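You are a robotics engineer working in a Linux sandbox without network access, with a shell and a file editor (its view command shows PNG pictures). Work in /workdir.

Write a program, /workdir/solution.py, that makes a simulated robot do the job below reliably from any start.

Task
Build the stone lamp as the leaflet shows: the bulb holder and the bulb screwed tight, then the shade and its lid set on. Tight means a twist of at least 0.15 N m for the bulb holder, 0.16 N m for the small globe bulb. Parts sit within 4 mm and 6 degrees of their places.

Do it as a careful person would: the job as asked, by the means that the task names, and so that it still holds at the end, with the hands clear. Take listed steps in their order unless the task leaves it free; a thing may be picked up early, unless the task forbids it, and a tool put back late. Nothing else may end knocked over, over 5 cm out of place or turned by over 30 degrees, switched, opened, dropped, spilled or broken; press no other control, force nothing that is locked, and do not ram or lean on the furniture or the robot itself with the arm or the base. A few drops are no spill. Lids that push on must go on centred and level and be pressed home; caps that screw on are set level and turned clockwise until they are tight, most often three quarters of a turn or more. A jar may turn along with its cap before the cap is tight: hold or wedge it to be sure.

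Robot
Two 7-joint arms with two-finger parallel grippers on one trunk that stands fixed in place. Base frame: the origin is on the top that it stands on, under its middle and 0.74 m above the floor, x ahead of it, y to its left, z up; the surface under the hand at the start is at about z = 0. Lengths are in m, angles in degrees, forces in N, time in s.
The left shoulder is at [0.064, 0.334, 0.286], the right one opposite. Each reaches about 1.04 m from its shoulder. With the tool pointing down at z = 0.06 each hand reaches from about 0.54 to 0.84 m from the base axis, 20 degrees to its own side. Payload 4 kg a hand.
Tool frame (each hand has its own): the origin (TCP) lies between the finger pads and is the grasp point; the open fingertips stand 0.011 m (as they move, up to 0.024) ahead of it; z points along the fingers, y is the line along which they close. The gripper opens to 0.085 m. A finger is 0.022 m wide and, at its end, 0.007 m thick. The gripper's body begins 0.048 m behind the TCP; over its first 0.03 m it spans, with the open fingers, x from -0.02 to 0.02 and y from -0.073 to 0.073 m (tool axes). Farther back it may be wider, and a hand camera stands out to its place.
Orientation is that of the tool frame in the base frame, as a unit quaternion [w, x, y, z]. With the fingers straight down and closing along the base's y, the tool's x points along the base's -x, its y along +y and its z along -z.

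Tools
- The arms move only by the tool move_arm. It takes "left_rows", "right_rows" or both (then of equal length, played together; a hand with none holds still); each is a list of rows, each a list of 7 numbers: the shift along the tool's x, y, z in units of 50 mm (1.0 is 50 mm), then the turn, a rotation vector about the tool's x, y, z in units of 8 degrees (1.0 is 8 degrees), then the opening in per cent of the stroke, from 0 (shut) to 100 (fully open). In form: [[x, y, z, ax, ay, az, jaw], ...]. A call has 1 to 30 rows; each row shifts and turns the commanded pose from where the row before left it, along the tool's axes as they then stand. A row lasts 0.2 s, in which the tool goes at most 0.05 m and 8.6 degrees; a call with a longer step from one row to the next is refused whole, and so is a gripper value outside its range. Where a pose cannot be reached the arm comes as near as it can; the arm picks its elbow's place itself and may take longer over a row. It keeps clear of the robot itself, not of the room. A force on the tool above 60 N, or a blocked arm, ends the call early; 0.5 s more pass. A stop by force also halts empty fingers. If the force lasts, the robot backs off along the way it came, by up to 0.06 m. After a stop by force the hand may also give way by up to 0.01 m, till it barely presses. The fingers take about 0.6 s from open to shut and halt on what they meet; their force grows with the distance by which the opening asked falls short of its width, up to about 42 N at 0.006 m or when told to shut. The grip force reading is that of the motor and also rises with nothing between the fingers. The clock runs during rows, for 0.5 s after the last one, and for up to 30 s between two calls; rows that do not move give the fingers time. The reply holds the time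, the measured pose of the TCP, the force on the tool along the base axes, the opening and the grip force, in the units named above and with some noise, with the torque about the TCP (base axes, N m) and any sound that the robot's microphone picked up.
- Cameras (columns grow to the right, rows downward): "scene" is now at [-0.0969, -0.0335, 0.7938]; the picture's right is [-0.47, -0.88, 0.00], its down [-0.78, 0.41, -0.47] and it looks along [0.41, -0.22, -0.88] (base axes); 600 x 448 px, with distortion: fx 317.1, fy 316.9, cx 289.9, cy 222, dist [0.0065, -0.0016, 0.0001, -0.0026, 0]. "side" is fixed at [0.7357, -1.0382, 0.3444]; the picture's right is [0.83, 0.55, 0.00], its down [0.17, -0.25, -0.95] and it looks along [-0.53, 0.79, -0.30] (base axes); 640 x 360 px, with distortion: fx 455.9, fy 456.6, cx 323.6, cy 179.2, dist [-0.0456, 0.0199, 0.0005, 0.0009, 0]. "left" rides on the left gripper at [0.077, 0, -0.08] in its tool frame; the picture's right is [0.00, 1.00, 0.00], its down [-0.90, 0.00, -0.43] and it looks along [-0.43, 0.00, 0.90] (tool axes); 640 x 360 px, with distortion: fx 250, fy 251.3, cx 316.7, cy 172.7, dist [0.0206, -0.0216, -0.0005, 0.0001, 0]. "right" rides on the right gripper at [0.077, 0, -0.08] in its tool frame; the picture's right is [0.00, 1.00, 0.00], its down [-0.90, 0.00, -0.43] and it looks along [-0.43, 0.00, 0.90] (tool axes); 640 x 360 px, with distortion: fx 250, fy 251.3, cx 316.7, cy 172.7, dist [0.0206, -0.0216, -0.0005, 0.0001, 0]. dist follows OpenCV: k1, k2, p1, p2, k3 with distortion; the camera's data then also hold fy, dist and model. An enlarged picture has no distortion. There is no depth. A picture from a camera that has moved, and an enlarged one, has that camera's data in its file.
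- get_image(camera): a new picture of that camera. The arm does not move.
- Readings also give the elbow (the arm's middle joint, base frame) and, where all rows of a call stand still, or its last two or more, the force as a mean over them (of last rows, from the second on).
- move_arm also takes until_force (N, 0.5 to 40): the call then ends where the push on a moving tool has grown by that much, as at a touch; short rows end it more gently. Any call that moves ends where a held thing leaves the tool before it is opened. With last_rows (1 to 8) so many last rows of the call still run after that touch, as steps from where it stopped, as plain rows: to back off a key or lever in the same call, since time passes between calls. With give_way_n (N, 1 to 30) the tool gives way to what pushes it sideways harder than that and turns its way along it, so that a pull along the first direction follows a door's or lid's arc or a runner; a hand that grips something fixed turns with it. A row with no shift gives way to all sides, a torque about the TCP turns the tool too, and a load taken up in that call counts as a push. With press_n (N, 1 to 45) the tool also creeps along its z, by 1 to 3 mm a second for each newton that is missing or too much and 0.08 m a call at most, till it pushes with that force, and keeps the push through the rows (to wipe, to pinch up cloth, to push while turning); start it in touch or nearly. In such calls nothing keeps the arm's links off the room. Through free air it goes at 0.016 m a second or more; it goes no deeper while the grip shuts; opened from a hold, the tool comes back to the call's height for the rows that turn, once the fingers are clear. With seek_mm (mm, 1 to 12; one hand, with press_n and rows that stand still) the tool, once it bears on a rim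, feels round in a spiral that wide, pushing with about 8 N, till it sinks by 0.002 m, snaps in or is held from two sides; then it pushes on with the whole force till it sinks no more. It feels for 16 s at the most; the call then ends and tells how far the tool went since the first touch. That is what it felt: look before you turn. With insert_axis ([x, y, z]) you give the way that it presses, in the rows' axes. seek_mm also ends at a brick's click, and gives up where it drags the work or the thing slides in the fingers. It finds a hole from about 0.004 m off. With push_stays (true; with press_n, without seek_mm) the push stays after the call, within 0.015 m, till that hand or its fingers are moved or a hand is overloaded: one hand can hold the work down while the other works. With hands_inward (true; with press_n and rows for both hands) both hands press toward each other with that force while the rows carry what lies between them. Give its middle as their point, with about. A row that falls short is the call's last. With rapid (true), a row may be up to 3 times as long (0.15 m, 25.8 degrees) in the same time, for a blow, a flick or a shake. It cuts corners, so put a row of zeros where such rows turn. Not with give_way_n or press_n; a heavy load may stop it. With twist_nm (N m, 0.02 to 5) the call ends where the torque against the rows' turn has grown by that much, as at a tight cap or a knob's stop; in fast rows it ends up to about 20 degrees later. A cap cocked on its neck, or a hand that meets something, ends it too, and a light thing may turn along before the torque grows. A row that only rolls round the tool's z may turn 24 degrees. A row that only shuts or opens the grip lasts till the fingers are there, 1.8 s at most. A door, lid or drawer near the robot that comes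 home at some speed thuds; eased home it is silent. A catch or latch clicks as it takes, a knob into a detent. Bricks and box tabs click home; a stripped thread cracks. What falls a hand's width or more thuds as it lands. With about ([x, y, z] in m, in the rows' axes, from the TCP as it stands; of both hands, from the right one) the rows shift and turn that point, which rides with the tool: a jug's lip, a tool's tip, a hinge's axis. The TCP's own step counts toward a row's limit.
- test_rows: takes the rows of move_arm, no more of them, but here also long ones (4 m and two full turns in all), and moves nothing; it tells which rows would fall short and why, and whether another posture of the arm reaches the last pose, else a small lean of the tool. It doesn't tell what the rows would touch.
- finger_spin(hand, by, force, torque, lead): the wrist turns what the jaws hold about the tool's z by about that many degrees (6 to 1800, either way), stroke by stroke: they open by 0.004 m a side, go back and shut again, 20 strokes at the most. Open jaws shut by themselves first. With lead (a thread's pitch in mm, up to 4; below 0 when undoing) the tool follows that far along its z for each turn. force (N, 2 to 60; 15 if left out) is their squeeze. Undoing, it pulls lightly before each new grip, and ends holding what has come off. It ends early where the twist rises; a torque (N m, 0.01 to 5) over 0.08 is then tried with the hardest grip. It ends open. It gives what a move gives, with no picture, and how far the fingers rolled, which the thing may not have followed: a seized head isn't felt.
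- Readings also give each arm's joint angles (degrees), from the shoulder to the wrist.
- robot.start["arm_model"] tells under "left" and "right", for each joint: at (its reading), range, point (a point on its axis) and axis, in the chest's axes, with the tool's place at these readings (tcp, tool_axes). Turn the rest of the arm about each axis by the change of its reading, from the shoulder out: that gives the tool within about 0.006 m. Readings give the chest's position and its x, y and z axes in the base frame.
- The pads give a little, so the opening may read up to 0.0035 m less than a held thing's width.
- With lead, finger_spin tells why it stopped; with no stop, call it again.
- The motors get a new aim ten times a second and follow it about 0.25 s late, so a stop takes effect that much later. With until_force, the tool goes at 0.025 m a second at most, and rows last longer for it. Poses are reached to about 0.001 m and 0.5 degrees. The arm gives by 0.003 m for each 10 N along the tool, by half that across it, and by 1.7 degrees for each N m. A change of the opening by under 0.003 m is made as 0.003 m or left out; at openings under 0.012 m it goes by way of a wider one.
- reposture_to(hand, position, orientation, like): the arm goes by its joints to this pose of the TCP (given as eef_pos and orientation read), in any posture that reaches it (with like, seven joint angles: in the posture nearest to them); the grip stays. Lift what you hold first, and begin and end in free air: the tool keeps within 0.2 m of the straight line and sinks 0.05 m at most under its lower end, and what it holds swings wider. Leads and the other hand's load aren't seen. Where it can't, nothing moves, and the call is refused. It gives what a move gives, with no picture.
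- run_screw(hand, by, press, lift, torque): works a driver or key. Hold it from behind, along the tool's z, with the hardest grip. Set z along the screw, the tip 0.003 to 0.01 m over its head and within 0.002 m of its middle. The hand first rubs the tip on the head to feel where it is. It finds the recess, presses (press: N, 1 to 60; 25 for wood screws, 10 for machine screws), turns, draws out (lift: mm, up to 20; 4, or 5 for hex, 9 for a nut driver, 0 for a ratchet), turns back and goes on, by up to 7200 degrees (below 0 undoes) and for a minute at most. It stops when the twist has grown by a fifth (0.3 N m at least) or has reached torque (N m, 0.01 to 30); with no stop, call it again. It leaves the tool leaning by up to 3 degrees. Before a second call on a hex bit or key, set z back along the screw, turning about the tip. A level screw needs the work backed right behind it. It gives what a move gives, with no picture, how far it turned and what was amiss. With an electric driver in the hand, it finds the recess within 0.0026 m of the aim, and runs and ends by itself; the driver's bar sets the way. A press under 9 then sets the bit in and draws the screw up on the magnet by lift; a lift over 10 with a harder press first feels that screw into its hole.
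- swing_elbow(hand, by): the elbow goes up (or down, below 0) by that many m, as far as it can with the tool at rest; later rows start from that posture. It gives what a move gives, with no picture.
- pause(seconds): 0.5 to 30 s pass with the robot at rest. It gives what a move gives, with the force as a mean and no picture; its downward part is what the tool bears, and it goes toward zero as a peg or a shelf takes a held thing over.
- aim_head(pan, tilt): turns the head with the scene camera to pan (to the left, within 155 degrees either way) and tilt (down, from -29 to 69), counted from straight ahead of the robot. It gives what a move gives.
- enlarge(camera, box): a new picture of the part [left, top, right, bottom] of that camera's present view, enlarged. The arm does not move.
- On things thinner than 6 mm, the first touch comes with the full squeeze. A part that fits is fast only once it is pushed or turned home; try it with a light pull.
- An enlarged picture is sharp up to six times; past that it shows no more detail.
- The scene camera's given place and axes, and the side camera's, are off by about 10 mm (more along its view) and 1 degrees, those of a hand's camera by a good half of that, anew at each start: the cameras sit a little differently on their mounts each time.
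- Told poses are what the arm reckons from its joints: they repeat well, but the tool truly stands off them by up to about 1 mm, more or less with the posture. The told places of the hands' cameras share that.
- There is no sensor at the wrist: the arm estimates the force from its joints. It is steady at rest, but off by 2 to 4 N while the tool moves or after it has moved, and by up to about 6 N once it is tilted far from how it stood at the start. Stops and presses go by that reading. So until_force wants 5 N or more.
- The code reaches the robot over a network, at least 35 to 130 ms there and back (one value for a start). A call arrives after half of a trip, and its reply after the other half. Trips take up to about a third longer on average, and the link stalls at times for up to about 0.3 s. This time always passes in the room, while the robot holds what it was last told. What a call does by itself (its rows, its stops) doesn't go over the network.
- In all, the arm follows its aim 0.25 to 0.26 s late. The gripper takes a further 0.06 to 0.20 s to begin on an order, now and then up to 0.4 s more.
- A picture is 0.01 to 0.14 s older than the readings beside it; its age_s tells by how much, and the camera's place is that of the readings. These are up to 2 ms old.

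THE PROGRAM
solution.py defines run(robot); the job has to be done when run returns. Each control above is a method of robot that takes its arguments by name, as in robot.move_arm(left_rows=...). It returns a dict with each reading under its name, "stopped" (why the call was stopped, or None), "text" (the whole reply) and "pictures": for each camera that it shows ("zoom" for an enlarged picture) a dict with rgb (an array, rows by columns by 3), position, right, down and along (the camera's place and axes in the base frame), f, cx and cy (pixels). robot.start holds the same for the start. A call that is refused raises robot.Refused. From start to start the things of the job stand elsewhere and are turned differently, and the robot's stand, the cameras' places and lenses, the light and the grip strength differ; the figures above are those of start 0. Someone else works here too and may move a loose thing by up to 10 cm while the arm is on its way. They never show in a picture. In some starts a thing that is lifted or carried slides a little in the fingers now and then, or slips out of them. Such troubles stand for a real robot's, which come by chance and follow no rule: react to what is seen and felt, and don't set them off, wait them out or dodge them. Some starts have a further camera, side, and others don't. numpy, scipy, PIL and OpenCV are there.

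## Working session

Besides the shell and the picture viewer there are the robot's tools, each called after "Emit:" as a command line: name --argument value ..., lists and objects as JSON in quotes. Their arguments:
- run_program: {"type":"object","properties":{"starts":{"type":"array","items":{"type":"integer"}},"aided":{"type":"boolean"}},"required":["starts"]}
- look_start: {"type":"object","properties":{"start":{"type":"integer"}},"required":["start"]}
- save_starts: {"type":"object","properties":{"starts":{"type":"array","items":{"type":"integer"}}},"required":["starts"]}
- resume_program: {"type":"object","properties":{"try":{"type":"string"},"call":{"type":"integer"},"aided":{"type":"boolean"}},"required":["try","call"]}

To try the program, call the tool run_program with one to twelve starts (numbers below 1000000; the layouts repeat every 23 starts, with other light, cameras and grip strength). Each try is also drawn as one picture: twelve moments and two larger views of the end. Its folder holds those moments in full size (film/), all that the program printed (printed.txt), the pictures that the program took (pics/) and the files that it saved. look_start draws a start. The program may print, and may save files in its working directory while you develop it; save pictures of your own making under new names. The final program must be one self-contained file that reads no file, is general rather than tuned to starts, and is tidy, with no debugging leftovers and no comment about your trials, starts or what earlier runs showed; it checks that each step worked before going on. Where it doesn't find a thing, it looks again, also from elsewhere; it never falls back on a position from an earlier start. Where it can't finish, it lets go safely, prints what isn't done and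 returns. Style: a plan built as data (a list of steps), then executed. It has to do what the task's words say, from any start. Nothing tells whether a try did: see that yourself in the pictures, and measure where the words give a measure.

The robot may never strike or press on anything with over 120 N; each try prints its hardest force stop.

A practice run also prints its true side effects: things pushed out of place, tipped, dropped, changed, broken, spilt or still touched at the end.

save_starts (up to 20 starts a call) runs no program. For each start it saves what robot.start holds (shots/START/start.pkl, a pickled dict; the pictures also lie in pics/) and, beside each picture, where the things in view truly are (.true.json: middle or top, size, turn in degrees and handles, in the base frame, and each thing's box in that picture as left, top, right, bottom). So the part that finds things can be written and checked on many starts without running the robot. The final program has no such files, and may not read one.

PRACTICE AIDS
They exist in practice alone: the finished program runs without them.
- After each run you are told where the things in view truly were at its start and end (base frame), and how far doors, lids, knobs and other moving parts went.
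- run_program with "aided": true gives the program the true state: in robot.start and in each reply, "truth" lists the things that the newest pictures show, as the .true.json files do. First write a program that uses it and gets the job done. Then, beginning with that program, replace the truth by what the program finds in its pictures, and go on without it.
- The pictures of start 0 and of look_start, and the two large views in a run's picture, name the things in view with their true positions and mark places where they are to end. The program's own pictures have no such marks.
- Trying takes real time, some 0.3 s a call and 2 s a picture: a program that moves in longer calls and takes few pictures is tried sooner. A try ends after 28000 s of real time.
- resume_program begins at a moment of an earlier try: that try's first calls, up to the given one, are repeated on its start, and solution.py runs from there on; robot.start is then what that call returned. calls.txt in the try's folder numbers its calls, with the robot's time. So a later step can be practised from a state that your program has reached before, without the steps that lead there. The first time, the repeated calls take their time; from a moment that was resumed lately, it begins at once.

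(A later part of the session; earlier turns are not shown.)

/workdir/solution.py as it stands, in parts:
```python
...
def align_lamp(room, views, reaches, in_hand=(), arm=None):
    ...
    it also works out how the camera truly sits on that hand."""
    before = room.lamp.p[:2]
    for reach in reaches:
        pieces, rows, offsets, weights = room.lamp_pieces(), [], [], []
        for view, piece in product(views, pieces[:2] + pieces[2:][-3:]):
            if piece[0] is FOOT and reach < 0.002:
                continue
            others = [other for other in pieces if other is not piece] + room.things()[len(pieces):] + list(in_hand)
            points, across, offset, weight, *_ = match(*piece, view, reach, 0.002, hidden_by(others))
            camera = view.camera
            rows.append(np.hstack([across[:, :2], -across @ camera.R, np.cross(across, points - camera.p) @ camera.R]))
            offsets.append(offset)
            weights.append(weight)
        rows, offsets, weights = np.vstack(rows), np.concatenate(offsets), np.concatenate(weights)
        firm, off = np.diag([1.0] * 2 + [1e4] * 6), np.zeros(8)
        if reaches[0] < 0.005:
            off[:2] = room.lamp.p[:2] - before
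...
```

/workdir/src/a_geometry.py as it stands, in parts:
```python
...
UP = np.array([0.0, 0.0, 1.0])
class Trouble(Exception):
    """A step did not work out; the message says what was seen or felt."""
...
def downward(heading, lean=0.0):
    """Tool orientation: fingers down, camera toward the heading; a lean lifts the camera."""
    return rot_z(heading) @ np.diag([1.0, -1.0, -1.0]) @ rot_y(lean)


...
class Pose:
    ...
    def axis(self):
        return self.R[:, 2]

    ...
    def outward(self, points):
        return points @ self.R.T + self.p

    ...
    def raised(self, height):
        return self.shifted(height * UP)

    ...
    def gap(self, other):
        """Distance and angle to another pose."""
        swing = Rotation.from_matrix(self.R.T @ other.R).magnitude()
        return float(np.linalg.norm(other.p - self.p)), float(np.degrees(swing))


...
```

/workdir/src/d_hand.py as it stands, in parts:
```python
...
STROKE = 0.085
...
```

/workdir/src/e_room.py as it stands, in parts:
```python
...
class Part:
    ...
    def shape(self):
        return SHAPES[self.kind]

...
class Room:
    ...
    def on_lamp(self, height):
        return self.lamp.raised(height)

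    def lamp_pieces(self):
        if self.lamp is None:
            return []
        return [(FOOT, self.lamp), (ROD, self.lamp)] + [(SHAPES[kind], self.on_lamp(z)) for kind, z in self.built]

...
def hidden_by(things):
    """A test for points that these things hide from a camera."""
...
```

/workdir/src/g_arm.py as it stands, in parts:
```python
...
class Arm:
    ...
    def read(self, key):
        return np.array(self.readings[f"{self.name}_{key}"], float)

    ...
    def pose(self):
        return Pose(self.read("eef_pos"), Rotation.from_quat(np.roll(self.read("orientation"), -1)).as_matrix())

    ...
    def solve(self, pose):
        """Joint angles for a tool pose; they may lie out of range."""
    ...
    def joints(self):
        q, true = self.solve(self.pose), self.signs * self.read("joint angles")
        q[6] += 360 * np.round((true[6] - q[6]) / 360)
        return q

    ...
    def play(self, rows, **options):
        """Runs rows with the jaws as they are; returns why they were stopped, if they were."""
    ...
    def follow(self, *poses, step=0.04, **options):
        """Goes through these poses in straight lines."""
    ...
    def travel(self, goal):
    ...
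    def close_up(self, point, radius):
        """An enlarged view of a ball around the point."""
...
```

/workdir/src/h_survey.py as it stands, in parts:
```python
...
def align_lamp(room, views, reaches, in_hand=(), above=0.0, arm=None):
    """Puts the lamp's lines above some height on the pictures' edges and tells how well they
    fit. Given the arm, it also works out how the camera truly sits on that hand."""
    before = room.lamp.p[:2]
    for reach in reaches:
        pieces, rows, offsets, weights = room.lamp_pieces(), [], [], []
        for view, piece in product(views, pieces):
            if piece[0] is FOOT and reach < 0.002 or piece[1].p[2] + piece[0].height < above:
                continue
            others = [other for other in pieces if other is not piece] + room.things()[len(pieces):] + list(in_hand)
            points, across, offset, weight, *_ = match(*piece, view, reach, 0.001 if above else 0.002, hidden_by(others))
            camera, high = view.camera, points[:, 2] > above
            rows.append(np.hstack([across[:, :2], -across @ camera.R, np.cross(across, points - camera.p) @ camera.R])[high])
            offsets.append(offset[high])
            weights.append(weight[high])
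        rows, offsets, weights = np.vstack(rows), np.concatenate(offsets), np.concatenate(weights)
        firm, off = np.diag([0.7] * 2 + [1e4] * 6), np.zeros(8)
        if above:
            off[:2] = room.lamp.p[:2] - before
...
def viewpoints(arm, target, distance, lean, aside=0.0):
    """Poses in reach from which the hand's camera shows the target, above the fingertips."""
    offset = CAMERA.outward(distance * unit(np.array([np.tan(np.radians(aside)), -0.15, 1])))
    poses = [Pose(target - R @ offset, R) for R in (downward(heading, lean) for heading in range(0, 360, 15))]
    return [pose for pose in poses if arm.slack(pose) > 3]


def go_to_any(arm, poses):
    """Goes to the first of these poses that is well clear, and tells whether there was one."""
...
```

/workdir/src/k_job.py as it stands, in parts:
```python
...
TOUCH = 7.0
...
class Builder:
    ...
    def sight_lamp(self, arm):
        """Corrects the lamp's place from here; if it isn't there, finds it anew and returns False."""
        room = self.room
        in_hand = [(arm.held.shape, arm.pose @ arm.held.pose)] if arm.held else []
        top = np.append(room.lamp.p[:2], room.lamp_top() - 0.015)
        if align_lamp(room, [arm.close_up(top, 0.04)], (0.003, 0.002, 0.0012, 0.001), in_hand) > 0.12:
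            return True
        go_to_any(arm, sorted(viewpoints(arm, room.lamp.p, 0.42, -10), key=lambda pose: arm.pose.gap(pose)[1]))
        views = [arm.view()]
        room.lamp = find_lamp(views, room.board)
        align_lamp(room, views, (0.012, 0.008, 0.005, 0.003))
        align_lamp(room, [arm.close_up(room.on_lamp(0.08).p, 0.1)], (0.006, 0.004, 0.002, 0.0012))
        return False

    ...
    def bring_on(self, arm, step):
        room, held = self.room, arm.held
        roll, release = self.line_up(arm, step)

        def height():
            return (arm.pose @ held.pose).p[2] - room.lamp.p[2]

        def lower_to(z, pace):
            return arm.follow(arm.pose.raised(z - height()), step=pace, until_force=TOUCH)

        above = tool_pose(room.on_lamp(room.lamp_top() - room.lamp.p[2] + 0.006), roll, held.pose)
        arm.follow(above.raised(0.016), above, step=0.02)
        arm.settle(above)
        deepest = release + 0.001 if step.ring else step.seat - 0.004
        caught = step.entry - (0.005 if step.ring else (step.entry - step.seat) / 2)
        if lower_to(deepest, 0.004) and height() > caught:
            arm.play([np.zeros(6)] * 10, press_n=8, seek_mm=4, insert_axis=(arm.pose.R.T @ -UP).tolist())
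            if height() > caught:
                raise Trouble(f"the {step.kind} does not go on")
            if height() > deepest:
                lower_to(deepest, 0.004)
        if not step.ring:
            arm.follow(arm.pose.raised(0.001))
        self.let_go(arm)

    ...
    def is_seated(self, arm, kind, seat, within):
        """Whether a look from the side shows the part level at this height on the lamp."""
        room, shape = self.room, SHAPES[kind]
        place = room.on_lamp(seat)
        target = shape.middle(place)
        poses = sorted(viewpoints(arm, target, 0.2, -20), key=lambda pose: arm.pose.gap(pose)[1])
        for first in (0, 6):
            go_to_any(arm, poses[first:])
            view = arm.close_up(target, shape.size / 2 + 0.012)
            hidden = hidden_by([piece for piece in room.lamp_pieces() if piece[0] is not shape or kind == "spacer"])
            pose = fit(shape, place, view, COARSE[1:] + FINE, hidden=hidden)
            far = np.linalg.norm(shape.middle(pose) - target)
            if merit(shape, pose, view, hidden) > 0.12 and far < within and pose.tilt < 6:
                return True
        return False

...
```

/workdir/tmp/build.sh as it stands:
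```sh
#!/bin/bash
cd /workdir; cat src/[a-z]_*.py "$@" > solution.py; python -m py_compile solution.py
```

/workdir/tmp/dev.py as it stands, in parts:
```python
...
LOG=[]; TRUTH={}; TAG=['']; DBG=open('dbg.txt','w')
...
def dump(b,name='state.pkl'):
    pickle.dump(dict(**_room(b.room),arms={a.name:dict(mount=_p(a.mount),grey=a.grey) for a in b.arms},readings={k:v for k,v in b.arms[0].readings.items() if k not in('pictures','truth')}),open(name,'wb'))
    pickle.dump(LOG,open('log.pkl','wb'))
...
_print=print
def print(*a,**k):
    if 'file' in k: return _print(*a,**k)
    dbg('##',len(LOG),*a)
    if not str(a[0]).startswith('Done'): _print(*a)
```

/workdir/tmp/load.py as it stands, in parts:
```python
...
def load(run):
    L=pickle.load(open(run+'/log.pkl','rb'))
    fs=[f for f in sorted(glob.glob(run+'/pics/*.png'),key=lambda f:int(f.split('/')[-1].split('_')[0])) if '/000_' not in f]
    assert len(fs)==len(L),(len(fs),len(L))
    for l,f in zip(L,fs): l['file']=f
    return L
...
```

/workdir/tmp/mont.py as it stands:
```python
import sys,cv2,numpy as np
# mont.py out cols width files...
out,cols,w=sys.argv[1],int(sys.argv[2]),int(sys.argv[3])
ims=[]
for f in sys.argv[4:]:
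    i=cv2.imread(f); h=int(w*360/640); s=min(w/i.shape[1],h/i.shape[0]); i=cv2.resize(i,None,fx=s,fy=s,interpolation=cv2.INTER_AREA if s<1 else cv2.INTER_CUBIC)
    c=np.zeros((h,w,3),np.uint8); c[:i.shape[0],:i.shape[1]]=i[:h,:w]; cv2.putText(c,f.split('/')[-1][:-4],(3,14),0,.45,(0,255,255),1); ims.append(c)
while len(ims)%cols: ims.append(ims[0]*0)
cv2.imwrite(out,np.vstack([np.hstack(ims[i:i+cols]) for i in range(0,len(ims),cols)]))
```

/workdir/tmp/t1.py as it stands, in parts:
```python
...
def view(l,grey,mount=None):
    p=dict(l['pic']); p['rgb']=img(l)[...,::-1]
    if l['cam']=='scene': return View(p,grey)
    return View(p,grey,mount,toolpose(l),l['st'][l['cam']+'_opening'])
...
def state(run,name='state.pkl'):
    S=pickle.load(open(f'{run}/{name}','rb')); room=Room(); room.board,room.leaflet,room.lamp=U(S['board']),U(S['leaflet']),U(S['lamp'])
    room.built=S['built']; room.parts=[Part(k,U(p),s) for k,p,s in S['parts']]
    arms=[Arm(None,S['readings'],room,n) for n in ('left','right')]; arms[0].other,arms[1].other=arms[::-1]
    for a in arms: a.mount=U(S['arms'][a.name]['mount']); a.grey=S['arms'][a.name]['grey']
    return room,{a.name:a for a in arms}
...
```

View /workdir/tmp/a.png

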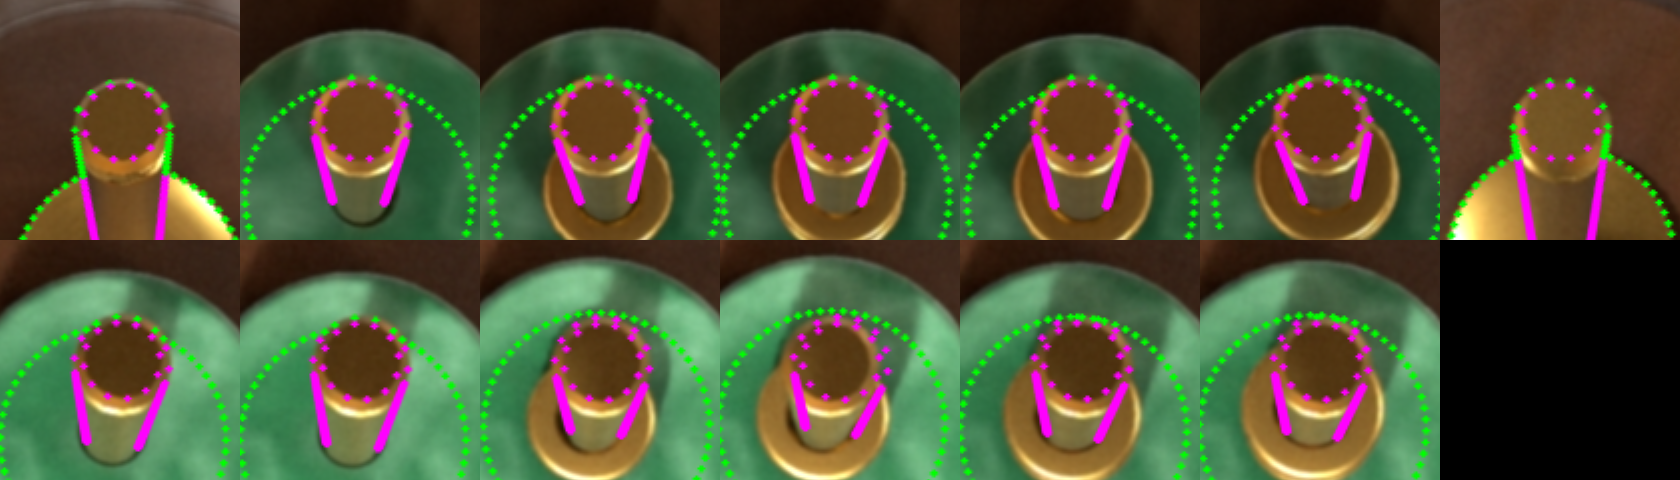

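```bash
cd /workdir && python3 - <<'E'
s=open('src/h_survey.py').read()
s=s.replace("reach, 0.001 if above else 0.002, hidden_by(others))","reach, 0.002, hidden_by(others))")
open('src/h_survey.py','w').write(s)
s=open('src/k_job.py').read()
s=s.replace('''        if align_lamp(room, [arm.close_up(top, 0.04)], (0.003, 0.002, 0.0012, 0.001), in_hand) > 0.12:''','''        shape, pose = room.lamp_pieces()[-1]
        above = pose.p[2] + shape.height - 0.03 if room.built else 0.001
        if align_lamp(room, [arm.close_up(top, 0.04)], (0.003, 0.002, 0.0012, 0.001), in_hand, above) > 0.12:''')
a=s.index("        deepest = release + 0.001"); b=s.index("        if not step.ring:\n            arm.follow")
s=s[:a]+'''        if step.ring:
            deepest, down, caught = release + 0.001, release + 0.005, step.entry - 0.012
        else:
            deepest, down = step.seat - 0.004, (step.entry + step.seat) / 2
            caught = down
        for _ in range(3):
            if height() < down or not lower_to(deepest) or height() < down:
                break
            arm.play([np.zeros(6)] * 10, press_n=8, seek_mm=4, insert_axis=(arm.pose.R.T @ -UP).tolist())
        if height() > caught:
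            raise Trouble(f"the {step.kind} does not go on")
'''+s[b:]
s=s.replace('''        def lower_to(z, pace):
            return arm.follow(arm.pose.raised(z - height()), step=pace, until_force=TOUCH)''','''        def lower_to(z):
            return arm.follow(arm.pose.raised(z - height()), step=0.004, until_force=TOUCH)''')
s=s.replace('''        poses = sorted(viewpoints(arm, target, 0.2, -20), key=lambda pose: arm.pose.gap(pose)[1])
        for first in (0, 6):
            go_to_any(arm, poses[first:])
''','''        for distances, lean in (((0.21, 0.27), -20), ((0.25, 0.3), -30)):
            poses = [pose for distance in distances for pose in viewpoints(arm, target, distance, lean)]
            go_to_any(arm, sorted(poses, key=lambda pose: abs(arm.solve(pose)[6] - arm.joints()[6] + 3 * (lean + 20)) // 20))
''')
open('src/k_job.py','w').write(s)
s=open('tmp/dev.py').read()
s=s.replace("_print(*a)\n","_print(str(a[0])[:130])\n")
open('tmp/dev.py','w').write(s)
E
tmp/build.sh tmp/dev.py
```

```text
(no output)
```

Emit:
run_program --starts '[0,4]'

```text
start 0: the program ran to its end; ended at 772 s after 468 calls; force stops 0; side effects: none; picture: runs/021_start0/film.png
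truly, at the start (base frame, m): green stone disc middle [0.409, -0.009, 0.019], turned -180.0 degrees; brass spacer middle [0.458, -0.504, 0.017], turned -87.0 degrees; red stone disc middle [0.304, 0.035, 0.019], turned -160.0 degrees; brass spacer middle [0.417, -0.529, 0.017], turned 83.0 degrees; blue stone disc middle [0.28, -0.363, 0.019], turned -167.0 degrees; brass spacer middle [0.501, -0.466, 0.017], turned -122.0 degrees; yellow stone disc middle [0.322, 0.14, 0.007], turned -10.0 degrees; brass spacer middle [0.398, -0.421, 0.017], turned 121.0 degrees; purple stone disc middle [0.475, -0.084, 0.019], turned -130.0 degrees; brass spacer middle [0.358, -0.632, 0.005], turned 119.0 degrees; white stone disc middle [0.239, -0.046, 0.014], turned 131.0 degrees; amber lamp shade middle [0.375, -0.344, 0.051], turned 177.0 degrees; brass shade lid middle [0.503, -0.595, 0.026], turned -30.0 degrees; bulb holder middle [0.302, -0.454, 0.03], turned 170.0 degrees; small globe bulb middle [0.431, -0.6, 0.025], turned -3.0 degrees; lamp leaflet middle [0.627, -0.03, 0.133], turned -90.0 degrees
truly, at the end (base frame, m): green stone disc middle [0.345, -0.215, 0.048], turned -174.0 degrees; brass spacer middle [0.345, -0.215, 0.125], turned -44.0 degrees; red stone disc middle [0.344, -0.215, 0.07], turned 170.0 degrees; brass spacer middle [0.345, -0.215, 0.133], turned 142.0 degrees; blue stone disc middle [0.345, -0.215, 0.092], turned -153.0 degrees; brass spacer middle [0.345, -0.215, 0.103], turned -79.0 degrees; yellow stone disc middle [0.345, -0.215, 0.114], turned -27.0 degrees; brass spacer middle [0.345, -0.215, 0.081], turned 150.0 degrees; purple stone disc middle [0.345, -0.214, 0.144], turned -146.0 degrees; brass spacer middle [0.345, -0.215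, 0.059], turned 163.0 degrees; white stone disc middle [0.238, -0.046, 0.014], turned 131.0 degrees; amber lamp shade middle [0.375, -0.344, 0.051], turned 177.0 degrees; brass shade lid middle [0.503, -0.595, 0.026], turned -30.0 degrees; bulb holder middle [0.302, -0.454, 0.03], turned 170.0 degrees; small globe bulb middle [0.431, -0.6, 0.025], turned -3.0 degrees
truly, parts that move: iron heat dial turns from 0 (shut) to 270 (open) degrees: 0 at the start, 0 to 0 on the way, 0 at the end
Trying again to put the blue stone on: there is no clear way for the left hand.
Trying again to put the yellow stone on: there is no clear way for the right hand.
Stopped: the purple stone is nowhere to be seen. Not done: put the purple stone on; put the spacer on; put the white stone on; put
cpu 66 t 771.8 pics 174 calls 294 built 8

start 4: the program ran to its end; ended at 999 s after 543 calls; force stops 0; side effects: none; picture: runs/021_start4/film.png
truly, at the start (base frame, m): green stone disc middle [0.34, 0.485, 0.019], turned -90.0 degrees; brass spacer middle [0.383, 0.149, 0.017], turned 126.0 degrees; red stone disc middle [0.372, 0.316, 0.019], turned -22.0 degrees; brass spacer middle [0.239, 0.19, 0.017], turned -103.0 degrees; blue stone disc middle [0.152, 0.463, 0.019], turned 34.0 degrees; brass spacer middle [0.338, 0.126, 0.017], turned 95.0 degrees; yellow stone disc middle [0.37, 0.637, 0.007], turned -138.0 degrees; brass spacer middle [0.409, 0.22, 0.017], turned 58.0 degrees; purple stone disc middle [0.386, 0.395, 0.019], turned -87.0 degrees; brass spacer middle [0.274, -0.117, 0.011], turned 146.0 degrees; white stone disc middle [0.26, 0.448, 0.019], turned -95.0 degrees; amber lamp shade middle [0.432, 0.037, 0.046], turned 63.0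 degrees; brass shade lid middle [0.423, -0.094, 0.022], turned 21.0 degrees; bulb holder middle [0.211, 0.089, 0.03], turned -79.0 degrees; small globe bulb middle [0.22, -0.065, 0.044], turned -90.0 degrees; lamp leaflet middle [0.527, 0.47, 0.133], turned -90.0 degrees
truly, at the end (base frame, m): green stone disc middle [0.244, 0.286, 0.047], turned -34.0 degrees; brass spacer middle [0.244, 0.285, 0.102], turned 136.0 degrees; red stone disc middle [0.244, 0.286, 0.069], turned -11.0 degrees; brass spacer middle [0.244, 0.285, 0.146], turned -109.0 degrees; blue stone disc middle [0.245, 0.286, 0.091], turned -46.0 degrees; brass spacer middle [0.244, 0.286, 0.08], turned 59.0 degrees; yellow stone disc middle [0.245, 0.285, 0.113], turned 94.0 degrees; brass spacer middle [0.244, 0.286, 0.058], turned 82.0 degrees; purple stone disc middle [0.244, 0.285, 0.135], turned -77.0 degrees; brass spacer middle [0.244, 0.286, 0.124], turned 125.0 degrees; white stone disc middle [0.244, 0.285, 0.157], turned -117.0 degrees; amber lamp shade middle [0.243, 0.286, 0.205], turned 91.0 degrees; brass shade lid middle [0.243, 0.286, 0.256], turned 49.0 degrees; bulb holder middle [0.244, 0.286, 0.181], turned 112.0 degrees
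truly, parts that move: iron heat dial turns from 0 (shut) to 270 (open) degrees: 0 at the start, 0 to 0 on the way, 0 at the end
Trying again to put the blue stone on: there is no clear way for the right hand.
Trying again to put the yellow stone on: the jaws closed to 0 mm, which is not the yellow stone's width.
cpu 71 t 998.9 pics 149 calls 394 built 15
```

```bash
cd /workdir && sed -n '/^10 white/,$p' runs/021_start4/dbg.txt | cut -c1-190; echo; sed -n '/^6 yellow/,$p' runs/021_start0/dbg.txt | cut -c1-170 | head -50
```

```text
10 white stone right pic 119 at [259.7, 448.9, 18.5] tilt 0 score 0.69 lean 32.0 slant 32 cost 0.6 slack 25
   grip pic 120 open 37.6 moved [0.1, -0.0, -0.3] lean 33.8
   lamp pic 121 moved [-0.4, 0.5] score 0.53
   release z 139.8 F [ 0.3 -0.5 -0.7]
   seated pic 122 merit 0.75 off [0.2, -0.5, -1.0] tilt 0.8
## 123 Done: put the white stone on.
11 holder right pic 124 at [210.9, 89.2, 30.1] tilt 0 score 0.73 lean 0.0 slant 0 cost 0.16 slack 24
   grip pic 125 open 27.6 moved [-0.5, 0.3, -0.1] lean 1.0
   lamp pic 126 moved [-0.2, -0.2] score 0.63
   ! right move_arm ['until_force'] 584.7 stopped in row 4 (right hand): the force on the tool changed by as muc  [244.8, 285.0, 205.2] 
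   release z 156.8 F [ 0.2 -2.3 -1.4]
   seated pic 127 merit 0.64 off [0.7, 0.2, -1.0] tilt 0.5
## 128 Done: put the holder on.
   lamp pic 128 moved [0.7, 0.7] score 0.39
   ! right finger_spin ['hand', 'by', 'force', 'torque', 'lead'] 743.6 the twist at the wrist rose to the torque asked for  [245.0, 285.2, 199.9] 144.0
 0.05 0.15 0.39 0.45   seated pic 129 merit 0.61 off [0.1, -0.5, -0.8] tilt 0.4
## 130 Done: screw the holder tight.
12 bulb left pic 131 at [220.1, -65.7, 44.5] tilt 0 score 0.63 lean 0.0 slant 0 cost 0.3 slack 23
   grip pic 132 open 32.4 moved [0.3, 0.1, -1.4] lean 0.2
   lamp pic 133 moved [0.3, -0.8] score 0.33
   ! left move_arm ['until_force'] 787.3 stopped in row 5 (left hand): the force on the tool changed by as much  [245.4, 284.6, 248.8] 
   release z 181.3 F [-2.6 -1.8 -0.7]
   seated pic 134 merit 0.65 off [-1.2, -0.1, 2.2] tilt 0.9
## 135 Done: put the bulb on.
   lamp pic 135 moved [-0.8, -0.6] score 0.5
   ! left finger_spin ['hand', 'by', 'force', 'torque', 'lead'] 897.7 the twist at the wrist rose to the torque asked for  [244.3, 285.8, 241.7] 340.0
 -0.03 0.18 0.24 0.27 0.28 0.23 0.23 0.22 0.26 0.37   seated pic 136 merit 0.48 off [-0.2, 0.3, 1.4] tilt 1.6
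## 137 Done: screw the bulb tight.
13 shade left pic 138 at [432.0, 36.6, 46.1] tilt 18 score 0.44 lean 0.0 slant 18 cost 0.21 slack 27
   grip pic 139 open 58.0 moved [-3.1, -0.5, 1.6] lean 1.9
   lamp pic 140 moved [-0.0, 0.7] score 0.77
   grip pic 141 open 58.0 moved [0.4, 0.2, 0.3] lean 1.7
   lamp pic 142 moved [-0.1, 0.2] score 0.81
   ! left move_arm ['until_force'] 951.7 stopped in row 22 (left hand): the force on the tool changed by as muc  [243.3, 284.8, 242.3] 
   ! left move_arm ['press_n', 'seek_mm', 'insert_axis'] 956.8 stopped in row 10 (left hand): it sank and bears again, or is held fro  [242.8, 286.5, 236.4] 
   release z 154.4 F [-0.1 -1.2  3.2]
   seated pic 143 merit 0.46 off [-0.8, -0.1, -1.1] tilt 0.5
## 144 Done: put the shade on.
14 lid left pic 145 at [425.2, -93.5, 21.9] tilt 23 score 0.46 lean 0.0 slant 23 cost 0.39 slack 22
   grip pic 146 open 15.6 moved [-1.1, -0.9, 2.6] lean 2.1
   lamp pic 147 moved [-0.3, 0.0] score 0.5
   ! left move_arm ['until_force'] 986.0 stopped in row 5 (left hand): the force on the tool changed by as much  [244.0, 286.8, 282.4] 
   release z 229.3 F [-0.4  0.6  2. ]
   seated pic 148 merit 0.45 off [-0.2, -0.1, 2.3] tilt 0.2
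## 149 Done: put the lid on.

6 yellow stone right pic 99 at [321.5, 140.0, 6.5] tilt 0 score 0.51 lean 32.0 slant 32 cost 0.6 slack 25
   grip pic 100 open 45.5 moved [1.1, 0.1, -0.4] lean 31.3
   lamp pic 101 moved [0.3, 0.3] score 0.45
   release z 96.8 F [-1.1 -1.2 -1.3]
   seated pic 102 merit 0.41 off [0.3, 0.6, -1.1] tilt 1.2
## 103 Done: put the yellow stone on.
7 spacer right pic 104 at [458.6, -503.6, 16.5] tilt 0 score 0.54 lean 0.0 slant 0 cost 0.85 slack 21
   grip pic 105 open 22.0 moved [0.3, -0.2, -0.4] lean 0.4
   lamp pic 106 moved [-0.2, 0.3] score 0.45
   release z 108.5 F [-0.2  0.4 -0.4]
   seated pic 107 merit 0.31 off [4.0, 2.3, -7.6] tilt 2.9
   seated pic 108 merit 0.34 off [1.9, 4.0, -5.2] tilt 1.9
7 spacer right pic 110 at [417.4, -528.3, 16.5] tilt 0 score 0.52 lean 0.0 slant 0 cost 0.85 slack 17
   grip pic 111 open 21.5 moved [1.0, 0.4, -0.6] lean 0.1
   lamp pic 112 moved [-0.1, 0.1] score 0.38
   ! right move_arm ['until_force'] 450.8 stopped in row 4 (right hand): the force on the tool changed by as muc  [345.3, -213.3, 195.7] 
   ! right move_arm ['press_n', 'seek_mm', 'insert_axis'] 456.2 stopped in row 10 (right hand): it sank and bears again, or is held fr  [344.7, -213.7, 154.0] 
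   ! right move_arm ['until_force'] 457.3 stopped in row 2 (right hand): the force on the tool changed by as muc  [344.8, -213.7, 154.0] 
   ! right move_arm ['press_n', 'seek_mm', 'insert_axis'] 462.7 stopped in row 10 (right hand): it sank and bears again, or is held fr  [344.9, -215.4, 154.1] 
   ! right move_arm ['until_force'] 463.7 stopped in row 2 (right hand): the force on the tool changed by as muc  [345.0, -215.3, 154.1] 
   release z 117.0 F [0.3 0.8 6.6]
   seated pic 113 merit 0.2 off [-0.7, -0.6, -0.3] tilt 5.0
## 114 Done: put the spacer on.
8 purple stone left pic 115 at [474.7, -83.4, 18.5] tilt 0 score 0.57 lean 32.0 slant 32 cost 0.6 slack 30
   grip pic 116 open 41.5 moved [-1.5, -0.3, 1.2] lean 33.5
   lamp pic 117 moved [-0.1, 0.6] score 0.45
   ! left move_arm ['until_force'] 514.1 stopped in row 12 (left hand): the force on the tool changed by as muc  [339.2, -214.8, 164.2] 
   ! left move_arm ['press_n', 'seek_mm', 'insert_axis'] 521.6 stopped in row 10 (left hand): it sank and bears again, or is held fro  [338.4, -214.4, 164.1] 
   ! left move_arm ['until_force'] 522.9 stopped in row 2 (left hand): the force on the tool changed by as much  [338.4, -214.4, 164.1] 
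   ! left move_arm ['until_force'] 541.2 stopped in row 2 (left hand): the force on the tool changed by as much  [338.6, -213.8, 163.9] 
   ! left move_arm ['press_n', 'seek_mm', 'insert_axis'] 548.7 stopped in row 10 (left hand): it sank and bears again, or is held fro  [338.1, -213.6, 163.9] 
   release z 124.4 F [ 2.6 -3.  -0.7]
   seated pic 118 merit 0.53 off [-1.7, -0.2, 6.6] tilt 0.5
   seated pic 119 merit 0.07 off [-2.3, -1.6, -1.2] tilt 5.6
## 174 Stopped: the purple stone is nowhere to be seen. Not done: put the purple stone on; put the spacer on; put the white stone on; put the holder on; screw the holder 
```

View /workdir/runs/021_start4/film.png

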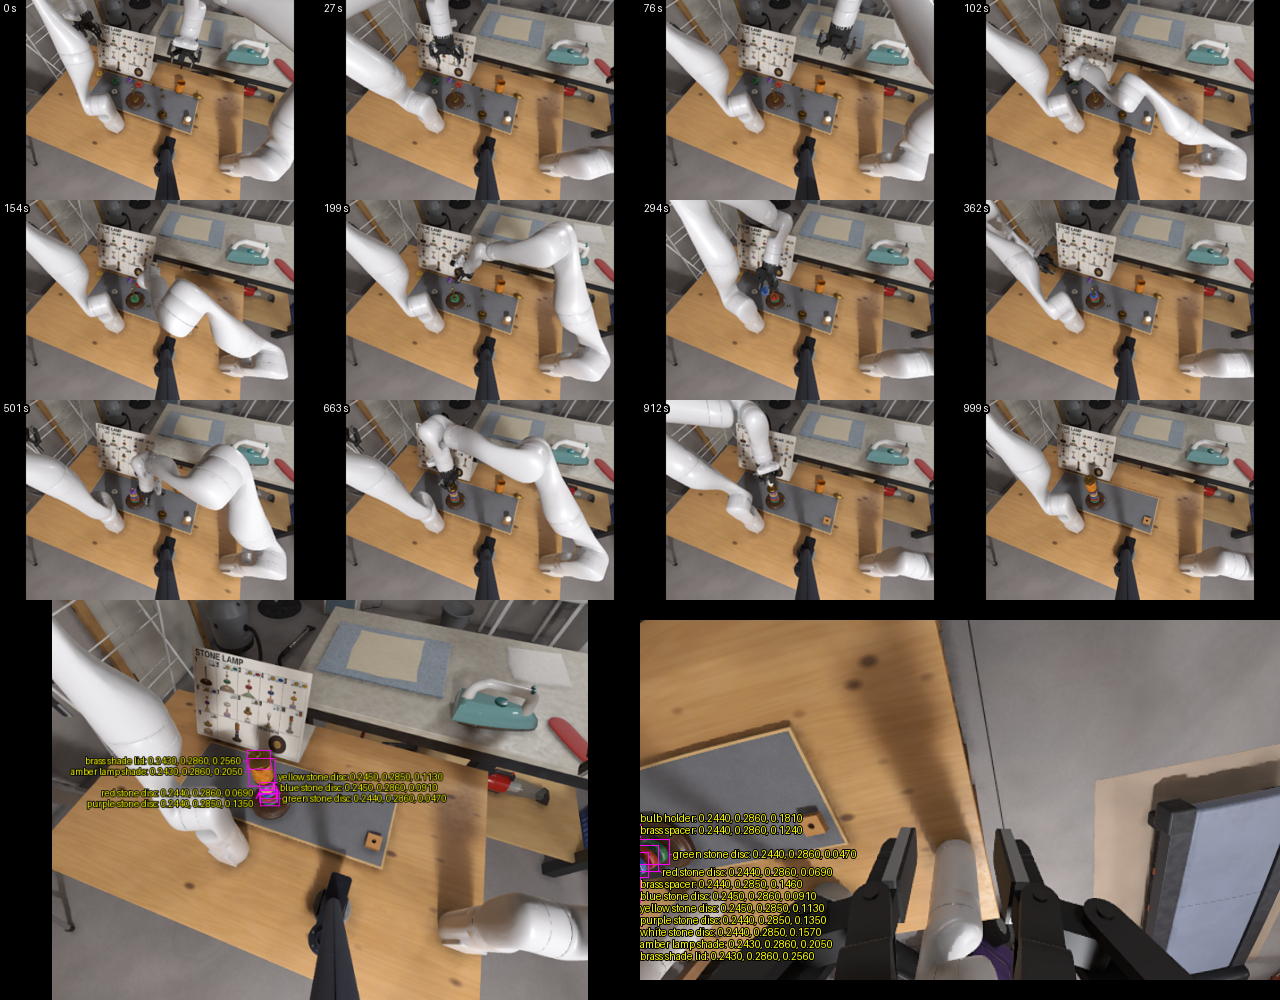

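```bash
cd /workdir && python3 tmp/sh.py 021_start4 3 132 134 136 139 143r 145r 146 147 148r; tail -22 runs/021_start4/calls.txt | cut -c1-150
```

```text
522 969.9 s move_arm
523 970.7 s move_arm
524 972.9 s move_arm
525 973.7 s move_arm
526 974.5 s move_arm
527 975.5 s move_arm
528 976.7 s move_arm
529 980.3 s move_arm
530 980.4 s enlarge
531 980.6 s enlarge
532 982.0 s move_arm
533 982.8 s move_arm
534 983.6 s move_arm
535 984.4 s move_arm
536 986.0 s move_arm
537 986.8 s move_arm
538 987.8 s move_arm
539 988.8 s move_arm
540 990.5 s move_arm
541 990.6 s enlarge
542 997.3 s move_arm
543 998.9 s move_arm
```

View /workdir/tmp/a.png

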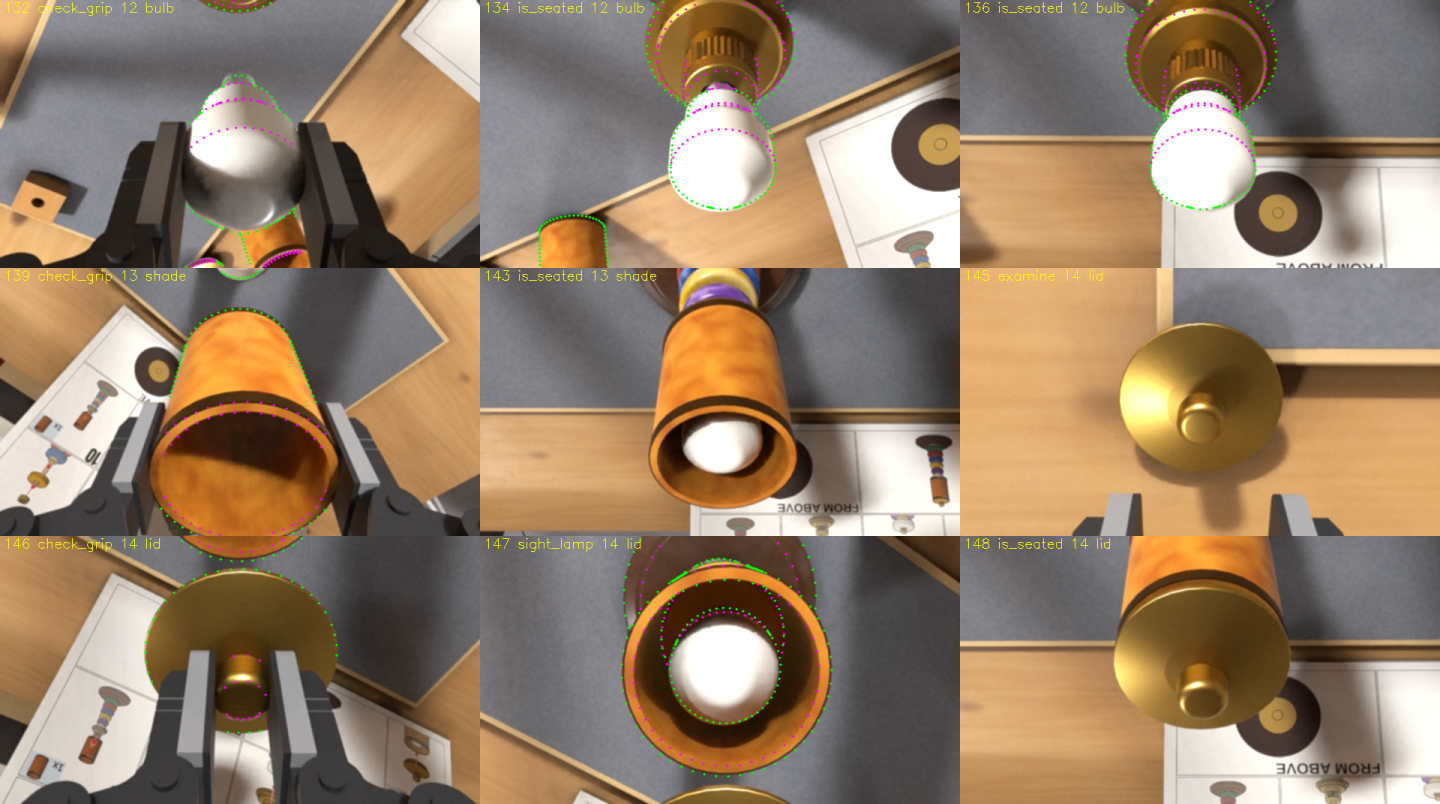

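```bash
cd /workdir && cat > tmp/res.py <<'E'
# res.py run picindex  -> tmp/restore.py ; prints the call number of that picture
import sys,pickle,base64; sys.path.insert(0,'tmp')
from load import load
run='runs/'+sys.argv[1]; L=load(run); i=int(sys.argv[2]); l=L[i]; S=pickle.load(open(run+'/state.pkl','rb'))
d=dict(room=l['room'],arms=S['arms'],held=l['held'],cam=l['cam'])
open('tmp/restore.py','w').write(f'''
import base64
def restore(robot):
    d=pickle.loads(base64.b64decode({base64.b64encode(pickle.dumps(d))!r})); U=lambda x:None if x is None else Pose(*x)
    st=robot.start; st['pictures']={{n:dict(f=250.,cx=316.7,cy=172.7) for n in('left','right')}}; st['pictures'].update({repr({k:{q:v[q] for q in('f','cx','cy')} for k,v in ((c,__import__('json').load(open(f'{run}/pics/000_{c}.json'))) for c in ('left','right'))})})
    b=Builder(robot); room=b.room; S=d['room']
    room.board,room.leaflet,room.lamp=U(S['board']),U(S['leaflet']),U(S['lamp']); room.built=S['built']; room.to_build=S['to_build']; room.parts=[Part(k,U(p),s) for k,p,s in S['parts']]
    for a in b.arms:
        a.mount=U(d['arms'][a.name]['mount']); a.grey=d['arms'][a.name]['grey']; a.jaws=min(STROKE,a.opening)
        if a.name==d['cam']:
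            b.busy=a
            if d['held']: a.held=Part(d['held'][0],U(d['held'][1])); a.jaws=0
    return b
''')
print('call',l['file'].split('/')[-1].split('_')[0],l['tag'],l['by'])
E
python3 tmp/res.py 021_start4 148; cat > tmp/x7.py <<'E'
def run(robot):
    b=restore(robot); room=b.room; arm=b.busy; room.built.append(('lid',.23))
    def tell(tag):
        t=room.on_lamp(.235).p
        go_to_any(arm,sorted(viewpoints(arm,t,.2,-65),key=lambda p:arm.pose.gap(p)[1])); arm.close_up(t,.035)
        T=LOG[-1]['truth']; T=T['things'] if isinstance(T,dict) else T
        _print(tag,[(x['name'][:12],x['centre'],x['tilt']) for x in T if any(w in x['name'] for w in('lid','shade','bulb'))])
    try:
        tell('before'); arm.jaws=0
        top=Pose(room.on_lamp(.258+.024+.012).p,downward(-60)); arm.travel(top)
        arm.follow(top.raised(-.025),step=.003,until_force=7); _print(arm.pose.p)
        for f in (8,15):
            arm.play([np.zeros(6)]*10,press_n=f); _print(f,arm.pose.p,arm.read('contact_force'))
        arm.follow(top.raised(.02)); tell('after')
    finally: dump(b)
E
tmp/build.sh tmp/dev.py tmp/restore.py tmp/x7.py
```

```text
call 591 14 lid ['is_seated', 'put', 'run']
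```

Emit:
resume_program --try "021_start4" --call 541 --aided true

```text
start 4: the program ran to its end; ended at 1017 s after 10 calls; force stops 0; side effects: none; picture: runs/022_start4/film.png
truly, at the start (base frame, m): green stone disc middle [0.34, 0.485, 0.019], turned -90.0 degrees; brass spacer middle [0.383, 0.149, 0.017], turned 126.0 degrees; red stone disc middle [0.372, 0.316, 0.019], turned -22.0 degrees; brass spacer middle [0.239, 0.19, 0.017], turned -103.0 degrees; blue stone disc middle [0.152, 0.463, 0.019], turned 34.0 degrees; brass spacer middle [0.338, 0.126, 0.017], turned 95.0 degrees; yellow stone disc middle [0.37, 0.637, 0.007], turned -138.0 degrees; brass spacer middle [0.409, 0.22, 0.017], turned 58.0 degrees; purple stone disc middle [0.386, 0.395, 0.019], turned -87.0 degrees; brass spacer middle [0.274, -0.117, 0.011], turned 146.0 degrees; white stone disc middle [0.26, 0.448, 0.019], turned -95.0 degrees; amber lamp shade middle [0.432, 0.037, 0.046], turned 63.0 degrees; brass shade lid middle [0.423, -0.094, 0.022], turned 21.0 degrees; bulb holder middle [0.211, 0.089, 0.03], turned -79.0 degrees; small globe bulb middle [0.22, -0.065, 0.044], turned -90.0 degrees; lamp leaflet middle [0.527, 0.47, 0.133], turned -90.0 degrees
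truly, at the end (base frame, m): green stone disc middle [0.244, 0.286, 0.047], turned -34.0 degrees; brass spacer middle [0.245, 0.285, 0.102], turned 136.0 degrees; red stone disc middle [0.244, 0.286, 0.069], turned -11.0 degrees; brass spacer middle [0.244, 0.285, 0.146], turned -109.0 degrees; blue stone disc middle [0.245, 0.286, 0.091], turned -46.0 degrees; brass spacer middle [0.244, 0.286, 0.08], turned 59.0 degrees; yellow stone disc middle [0.245, 0.285, 0.113], turned 94.0 degrees; brass spacer middle [0.244, 0.286, 0.058], turned 82.0 degrees; purple stone disc middle [0.244, 0.285, 0.135], turned -77.0 degrees; brass spacer middle [0.244, 0.286, 0.124], turned 125.0 degrees; white stone disc middle [0.244, 0.285, 0.157], turned -117.0 degrees; amber lamp shade middle [0.243, 0.286, 0.205], turned 91.0 degrees; brass shade lid middle [0.243, 0.286, 0.256], turned 49.0 degrees; bulb holder middle [0.244, 0.286, 0.181], turned 112.0 degrees; lamp base middle [0.244, 0.286, 0.092], turned -93.0 degrees; grey project board middle [0.28, 0.25, 0.014], turned -90.0 degrees
truly, parts that move: iron heat dial turns from 0 (shut) to 270 (open) degrees: 0 at the start, 0 to 0 on the way, 0 at the end
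before [('amber lamp s', [0.243, 0.286, 0.205], 0), ('brass shade ', [0.243, 0.286, 0.256], 0), ('bulb holder', [0.244, 0.286, 0.181], 0), ('small globe ', [0.244, 0.286, 0.213], 0)]
[0.245  0.2858 0.293 ]
8 [0.2451 0.2857 0.2929] [-1.5 -1.4  7.3]
15 [0.2453 0.2857 0.2929] [-2.6 -0.8 15.2]
after [('amber lamp s', [0.243, 0.286, 0.205], 0), ('brass shade ', [0.243, 0.286, 0.256], 0), ('bulb holder', [0.244, 0.286, 0.181], 0), ('small globe ', [0.244, 0.286, 0.213], 0)]
```

```bash
cd /workdir && ls runs/022_start4/pics | tail -5; cat tmp/leaf.py | head -30; ls runs/004_start7/pics runs/003_start7/pics | head -40 | tr '\n' ' '; python3 tmp/mont.py tmp/a.png 2 640 $(ls runs/022_start4/pics/*zoom.png | tail -2)
```

```text
592_zoom.png
595_zoom.json
595_zoom.png
603_zoom.json
603_zoom.png
import json,glob,pickle,cv2,numpy as np,collections
sz=collections.defaultdict(set)
ims=[]
for s in range(28):
    for f in sorted(glob.glob(f'shots/{s}/pics/*.true.json')):
        for t in json.load(open(f))['things']:
            sz[t['name']].add(tuple(t['size']))
    T=json.load(open(f'shots/{s}/pics/000_scene.true.json'))['things']
    l=[t for t in T if 'leaflet' in t['name']]
    if not l or s>22: continue
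    c=np.array(l[0]['centre'])
    p=pickle.load(open(f'shots/{s}/start.pkl','rb'))['pictures']['scene']
    P=np.array([[c[0]+.05,c[1]+.21,.265],[c[0]+.05,c[1]-.21,.265],[c[0]-.097,c[1]-.21,0],[c[0]-.097,c[1]+.21,0]])
    d=P-p['position']; z=d@p['along']; uv=np.c_[p['cx']+p['f']*(d@p['right'])/z,p['cy']+p['f']*(d@p['down'])/z]
    H=cv2.getPerspectiveTransform(uv.astype('f4'),np.array([[15,15],[285,15],[285,205],[15,205]],'f4'))
    im=cv2.warpPerspective(p['rgb'][...,::-1],H,(300,220),flags=cv2.INTER_CUBIC); cv2.putText(im,str(s),(0,215),0,.6,(0,0,255),2); ims.append(im)
print(dict(sz))
while len(ims)%6: ims.append(ims[0]*0)
cv2.imwrite('tmp/a.png',np.vstack([np.hstack(ims[i:i+6]) for i in range(0,len(ims),6)]))
runs/003_start7/pics: 000_left.json 000_left.png 000_right.json 000_right.png 000_scene.json 000_scene.png 000_side.json 000_side.png 001_zoom.json 001_zoom.png 002_zoom.json 002_zoom.png 003_zoom.json 003_zoom.png 004_zoom.json 004_zoom.png 005_zoom.json 005_zoom.png 006_zoom.json 006_zoom.png 007_zoom.json 007_zoom.png 008_zoom.json 008_zoom.png 009_zoom.json 009_zoom.png 010_zoom.json 010_zoom.png  runs/004_start7/pics: 000_left.json 000_left.png 000_right.json 000_right.png 000_scene.json 000_scene.png 000_side.json 000_side.png 008_zoom.json 
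```

View /workdir/tmp/a.png

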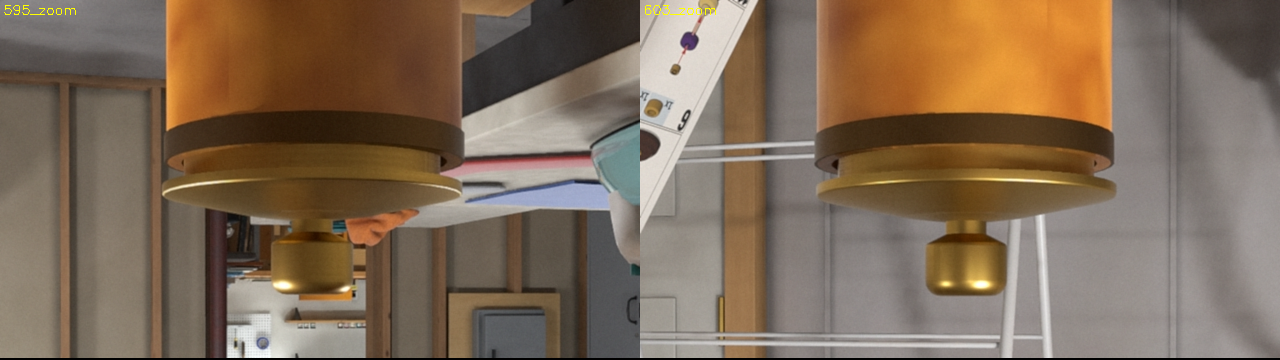

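```bash
cd /workdir && cat > tmp/x7.py <<'E'
def run(robot):
    b=restore(robot); room=b.room; arm=b.busy; room.built.append(('lid',.23))
    try:
        def on(u,v): return room.leaflet.outward(np.array([v*.5,u,v*.866]))
        best=None
        for d,lean in product((.2,.24,.28),(50,40,60,70)):
            P=[p for p in viewpoints(arm,on(-.05,.06),d,lean) if p.R[0,0]>0 and abs(p.R[1,0])<.3 and p.axis[0]>0]
            if go_to_any(arm,P): break
        _print(d,lean,arm.pose.p)
        arm.view()
        for u in (.16,.08,0,-.08,-.16): arm.close_up(on(u,.05),.05)
    finally: dump(b)
E
tmp/build.sh tmp/dev.py tmp/restore.py tmp/x7.py
```

```text
(no output)
```

Emit:
resume_program --try "021_start4" --call 541

```text
start 4: the program ran to its end; ended at 991 s after 6 calls; force stops 0; side effects: none; picture: runs/023_start4/film.png
truly, at the start (base frame, m): green stone disc middle [0.34, 0.485, 0.019], turned -90.0 degrees; brass spacer middle [0.383, 0.149, 0.017], turned 126.0 degrees; red stone disc middle [0.372, 0.316, 0.019], turned -22.0 degrees; brass spacer middle [0.239, 0.19, 0.017], turned -103.0 degrees; blue stone disc middle [0.152, 0.463, 0.019], turned 34.0 degrees; brass spacer middle [0.338, 0.126, 0.017], turned 95.0 degrees; yellow stone disc middle [0.37, 0.637, 0.007], turned -138.0 degrees; brass spacer middle [0.409, 0.22, 0.017], turned 58.0 degrees; purple stone disc middle [0.386, 0.395, 0.019], turned -87.0 degrees; brass spacer middle [0.274, -0.117, 0.011], turned 146.0 degrees; white stone disc middle [0.26, 0.448, 0.019], turned -95.0 degrees; amber lamp shade middle [0.432, 0.037, 0.046], turned 63.0 degrees; brass shade lid middle [0.423, -0.094, 0.022], turned 21.0 degrees; bulb holder middle [0.211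, 0.089, 0.03], turned -79.0 degrees; small globe bulb middle [0.22, -0.065, 0.044], turned -90.0 degrees; lamp leaflet middle [0.527, 0.47, 0.133], turned -90.0 degrees
truly, at the end (base frame, m): green stone disc middle [0.244, 0.286, 0.047], turned -34.0 degrees; red stone disc middle [0.244, 0.286, 0.069], turned -11.0 degrees; brass spacer middle [0.244, 0.285, 0.146], turned -109.0 degrees; blue stone disc middle [0.245, 0.286, 0.091], turned -46.0 degrees; yellow stone disc middle [0.245, 0.285, 0.113], turned 94.0 degrees; purple stone disc middle [0.244, 0.285, 0.135], turned -77.0 degrees; brass spacer middle [0.244, 0.286, 0.124], turned 125.0 degrees; white stone disc middle [0.244, 0.285, 0.157], turned -117.0 degrees; amber lamp shade middle [0.243, 0.286, 0.205], turned 91.0 degrees; brass shade lid middle [0.243, 0.286, 0.256], turned 49.0 degrees; bulb holder middle [0.244, 0.286, 0.181], turned 112.0 degrees; lamp base middle [0.244, 0.286, 0.092], turned -93.0 degrees; grey project board middle [0.28, 0.25, 0.014], turned -90.0 degrees
0.28 70 [0.2175 0.2859 0.3707]
```

```bash
cd /workdir && python3 tmp/mont.py tmp/a.png 2 640 $(ls runs/023_start4/pics/*zoom.png | tail -6)
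```

```text
(no output)
```

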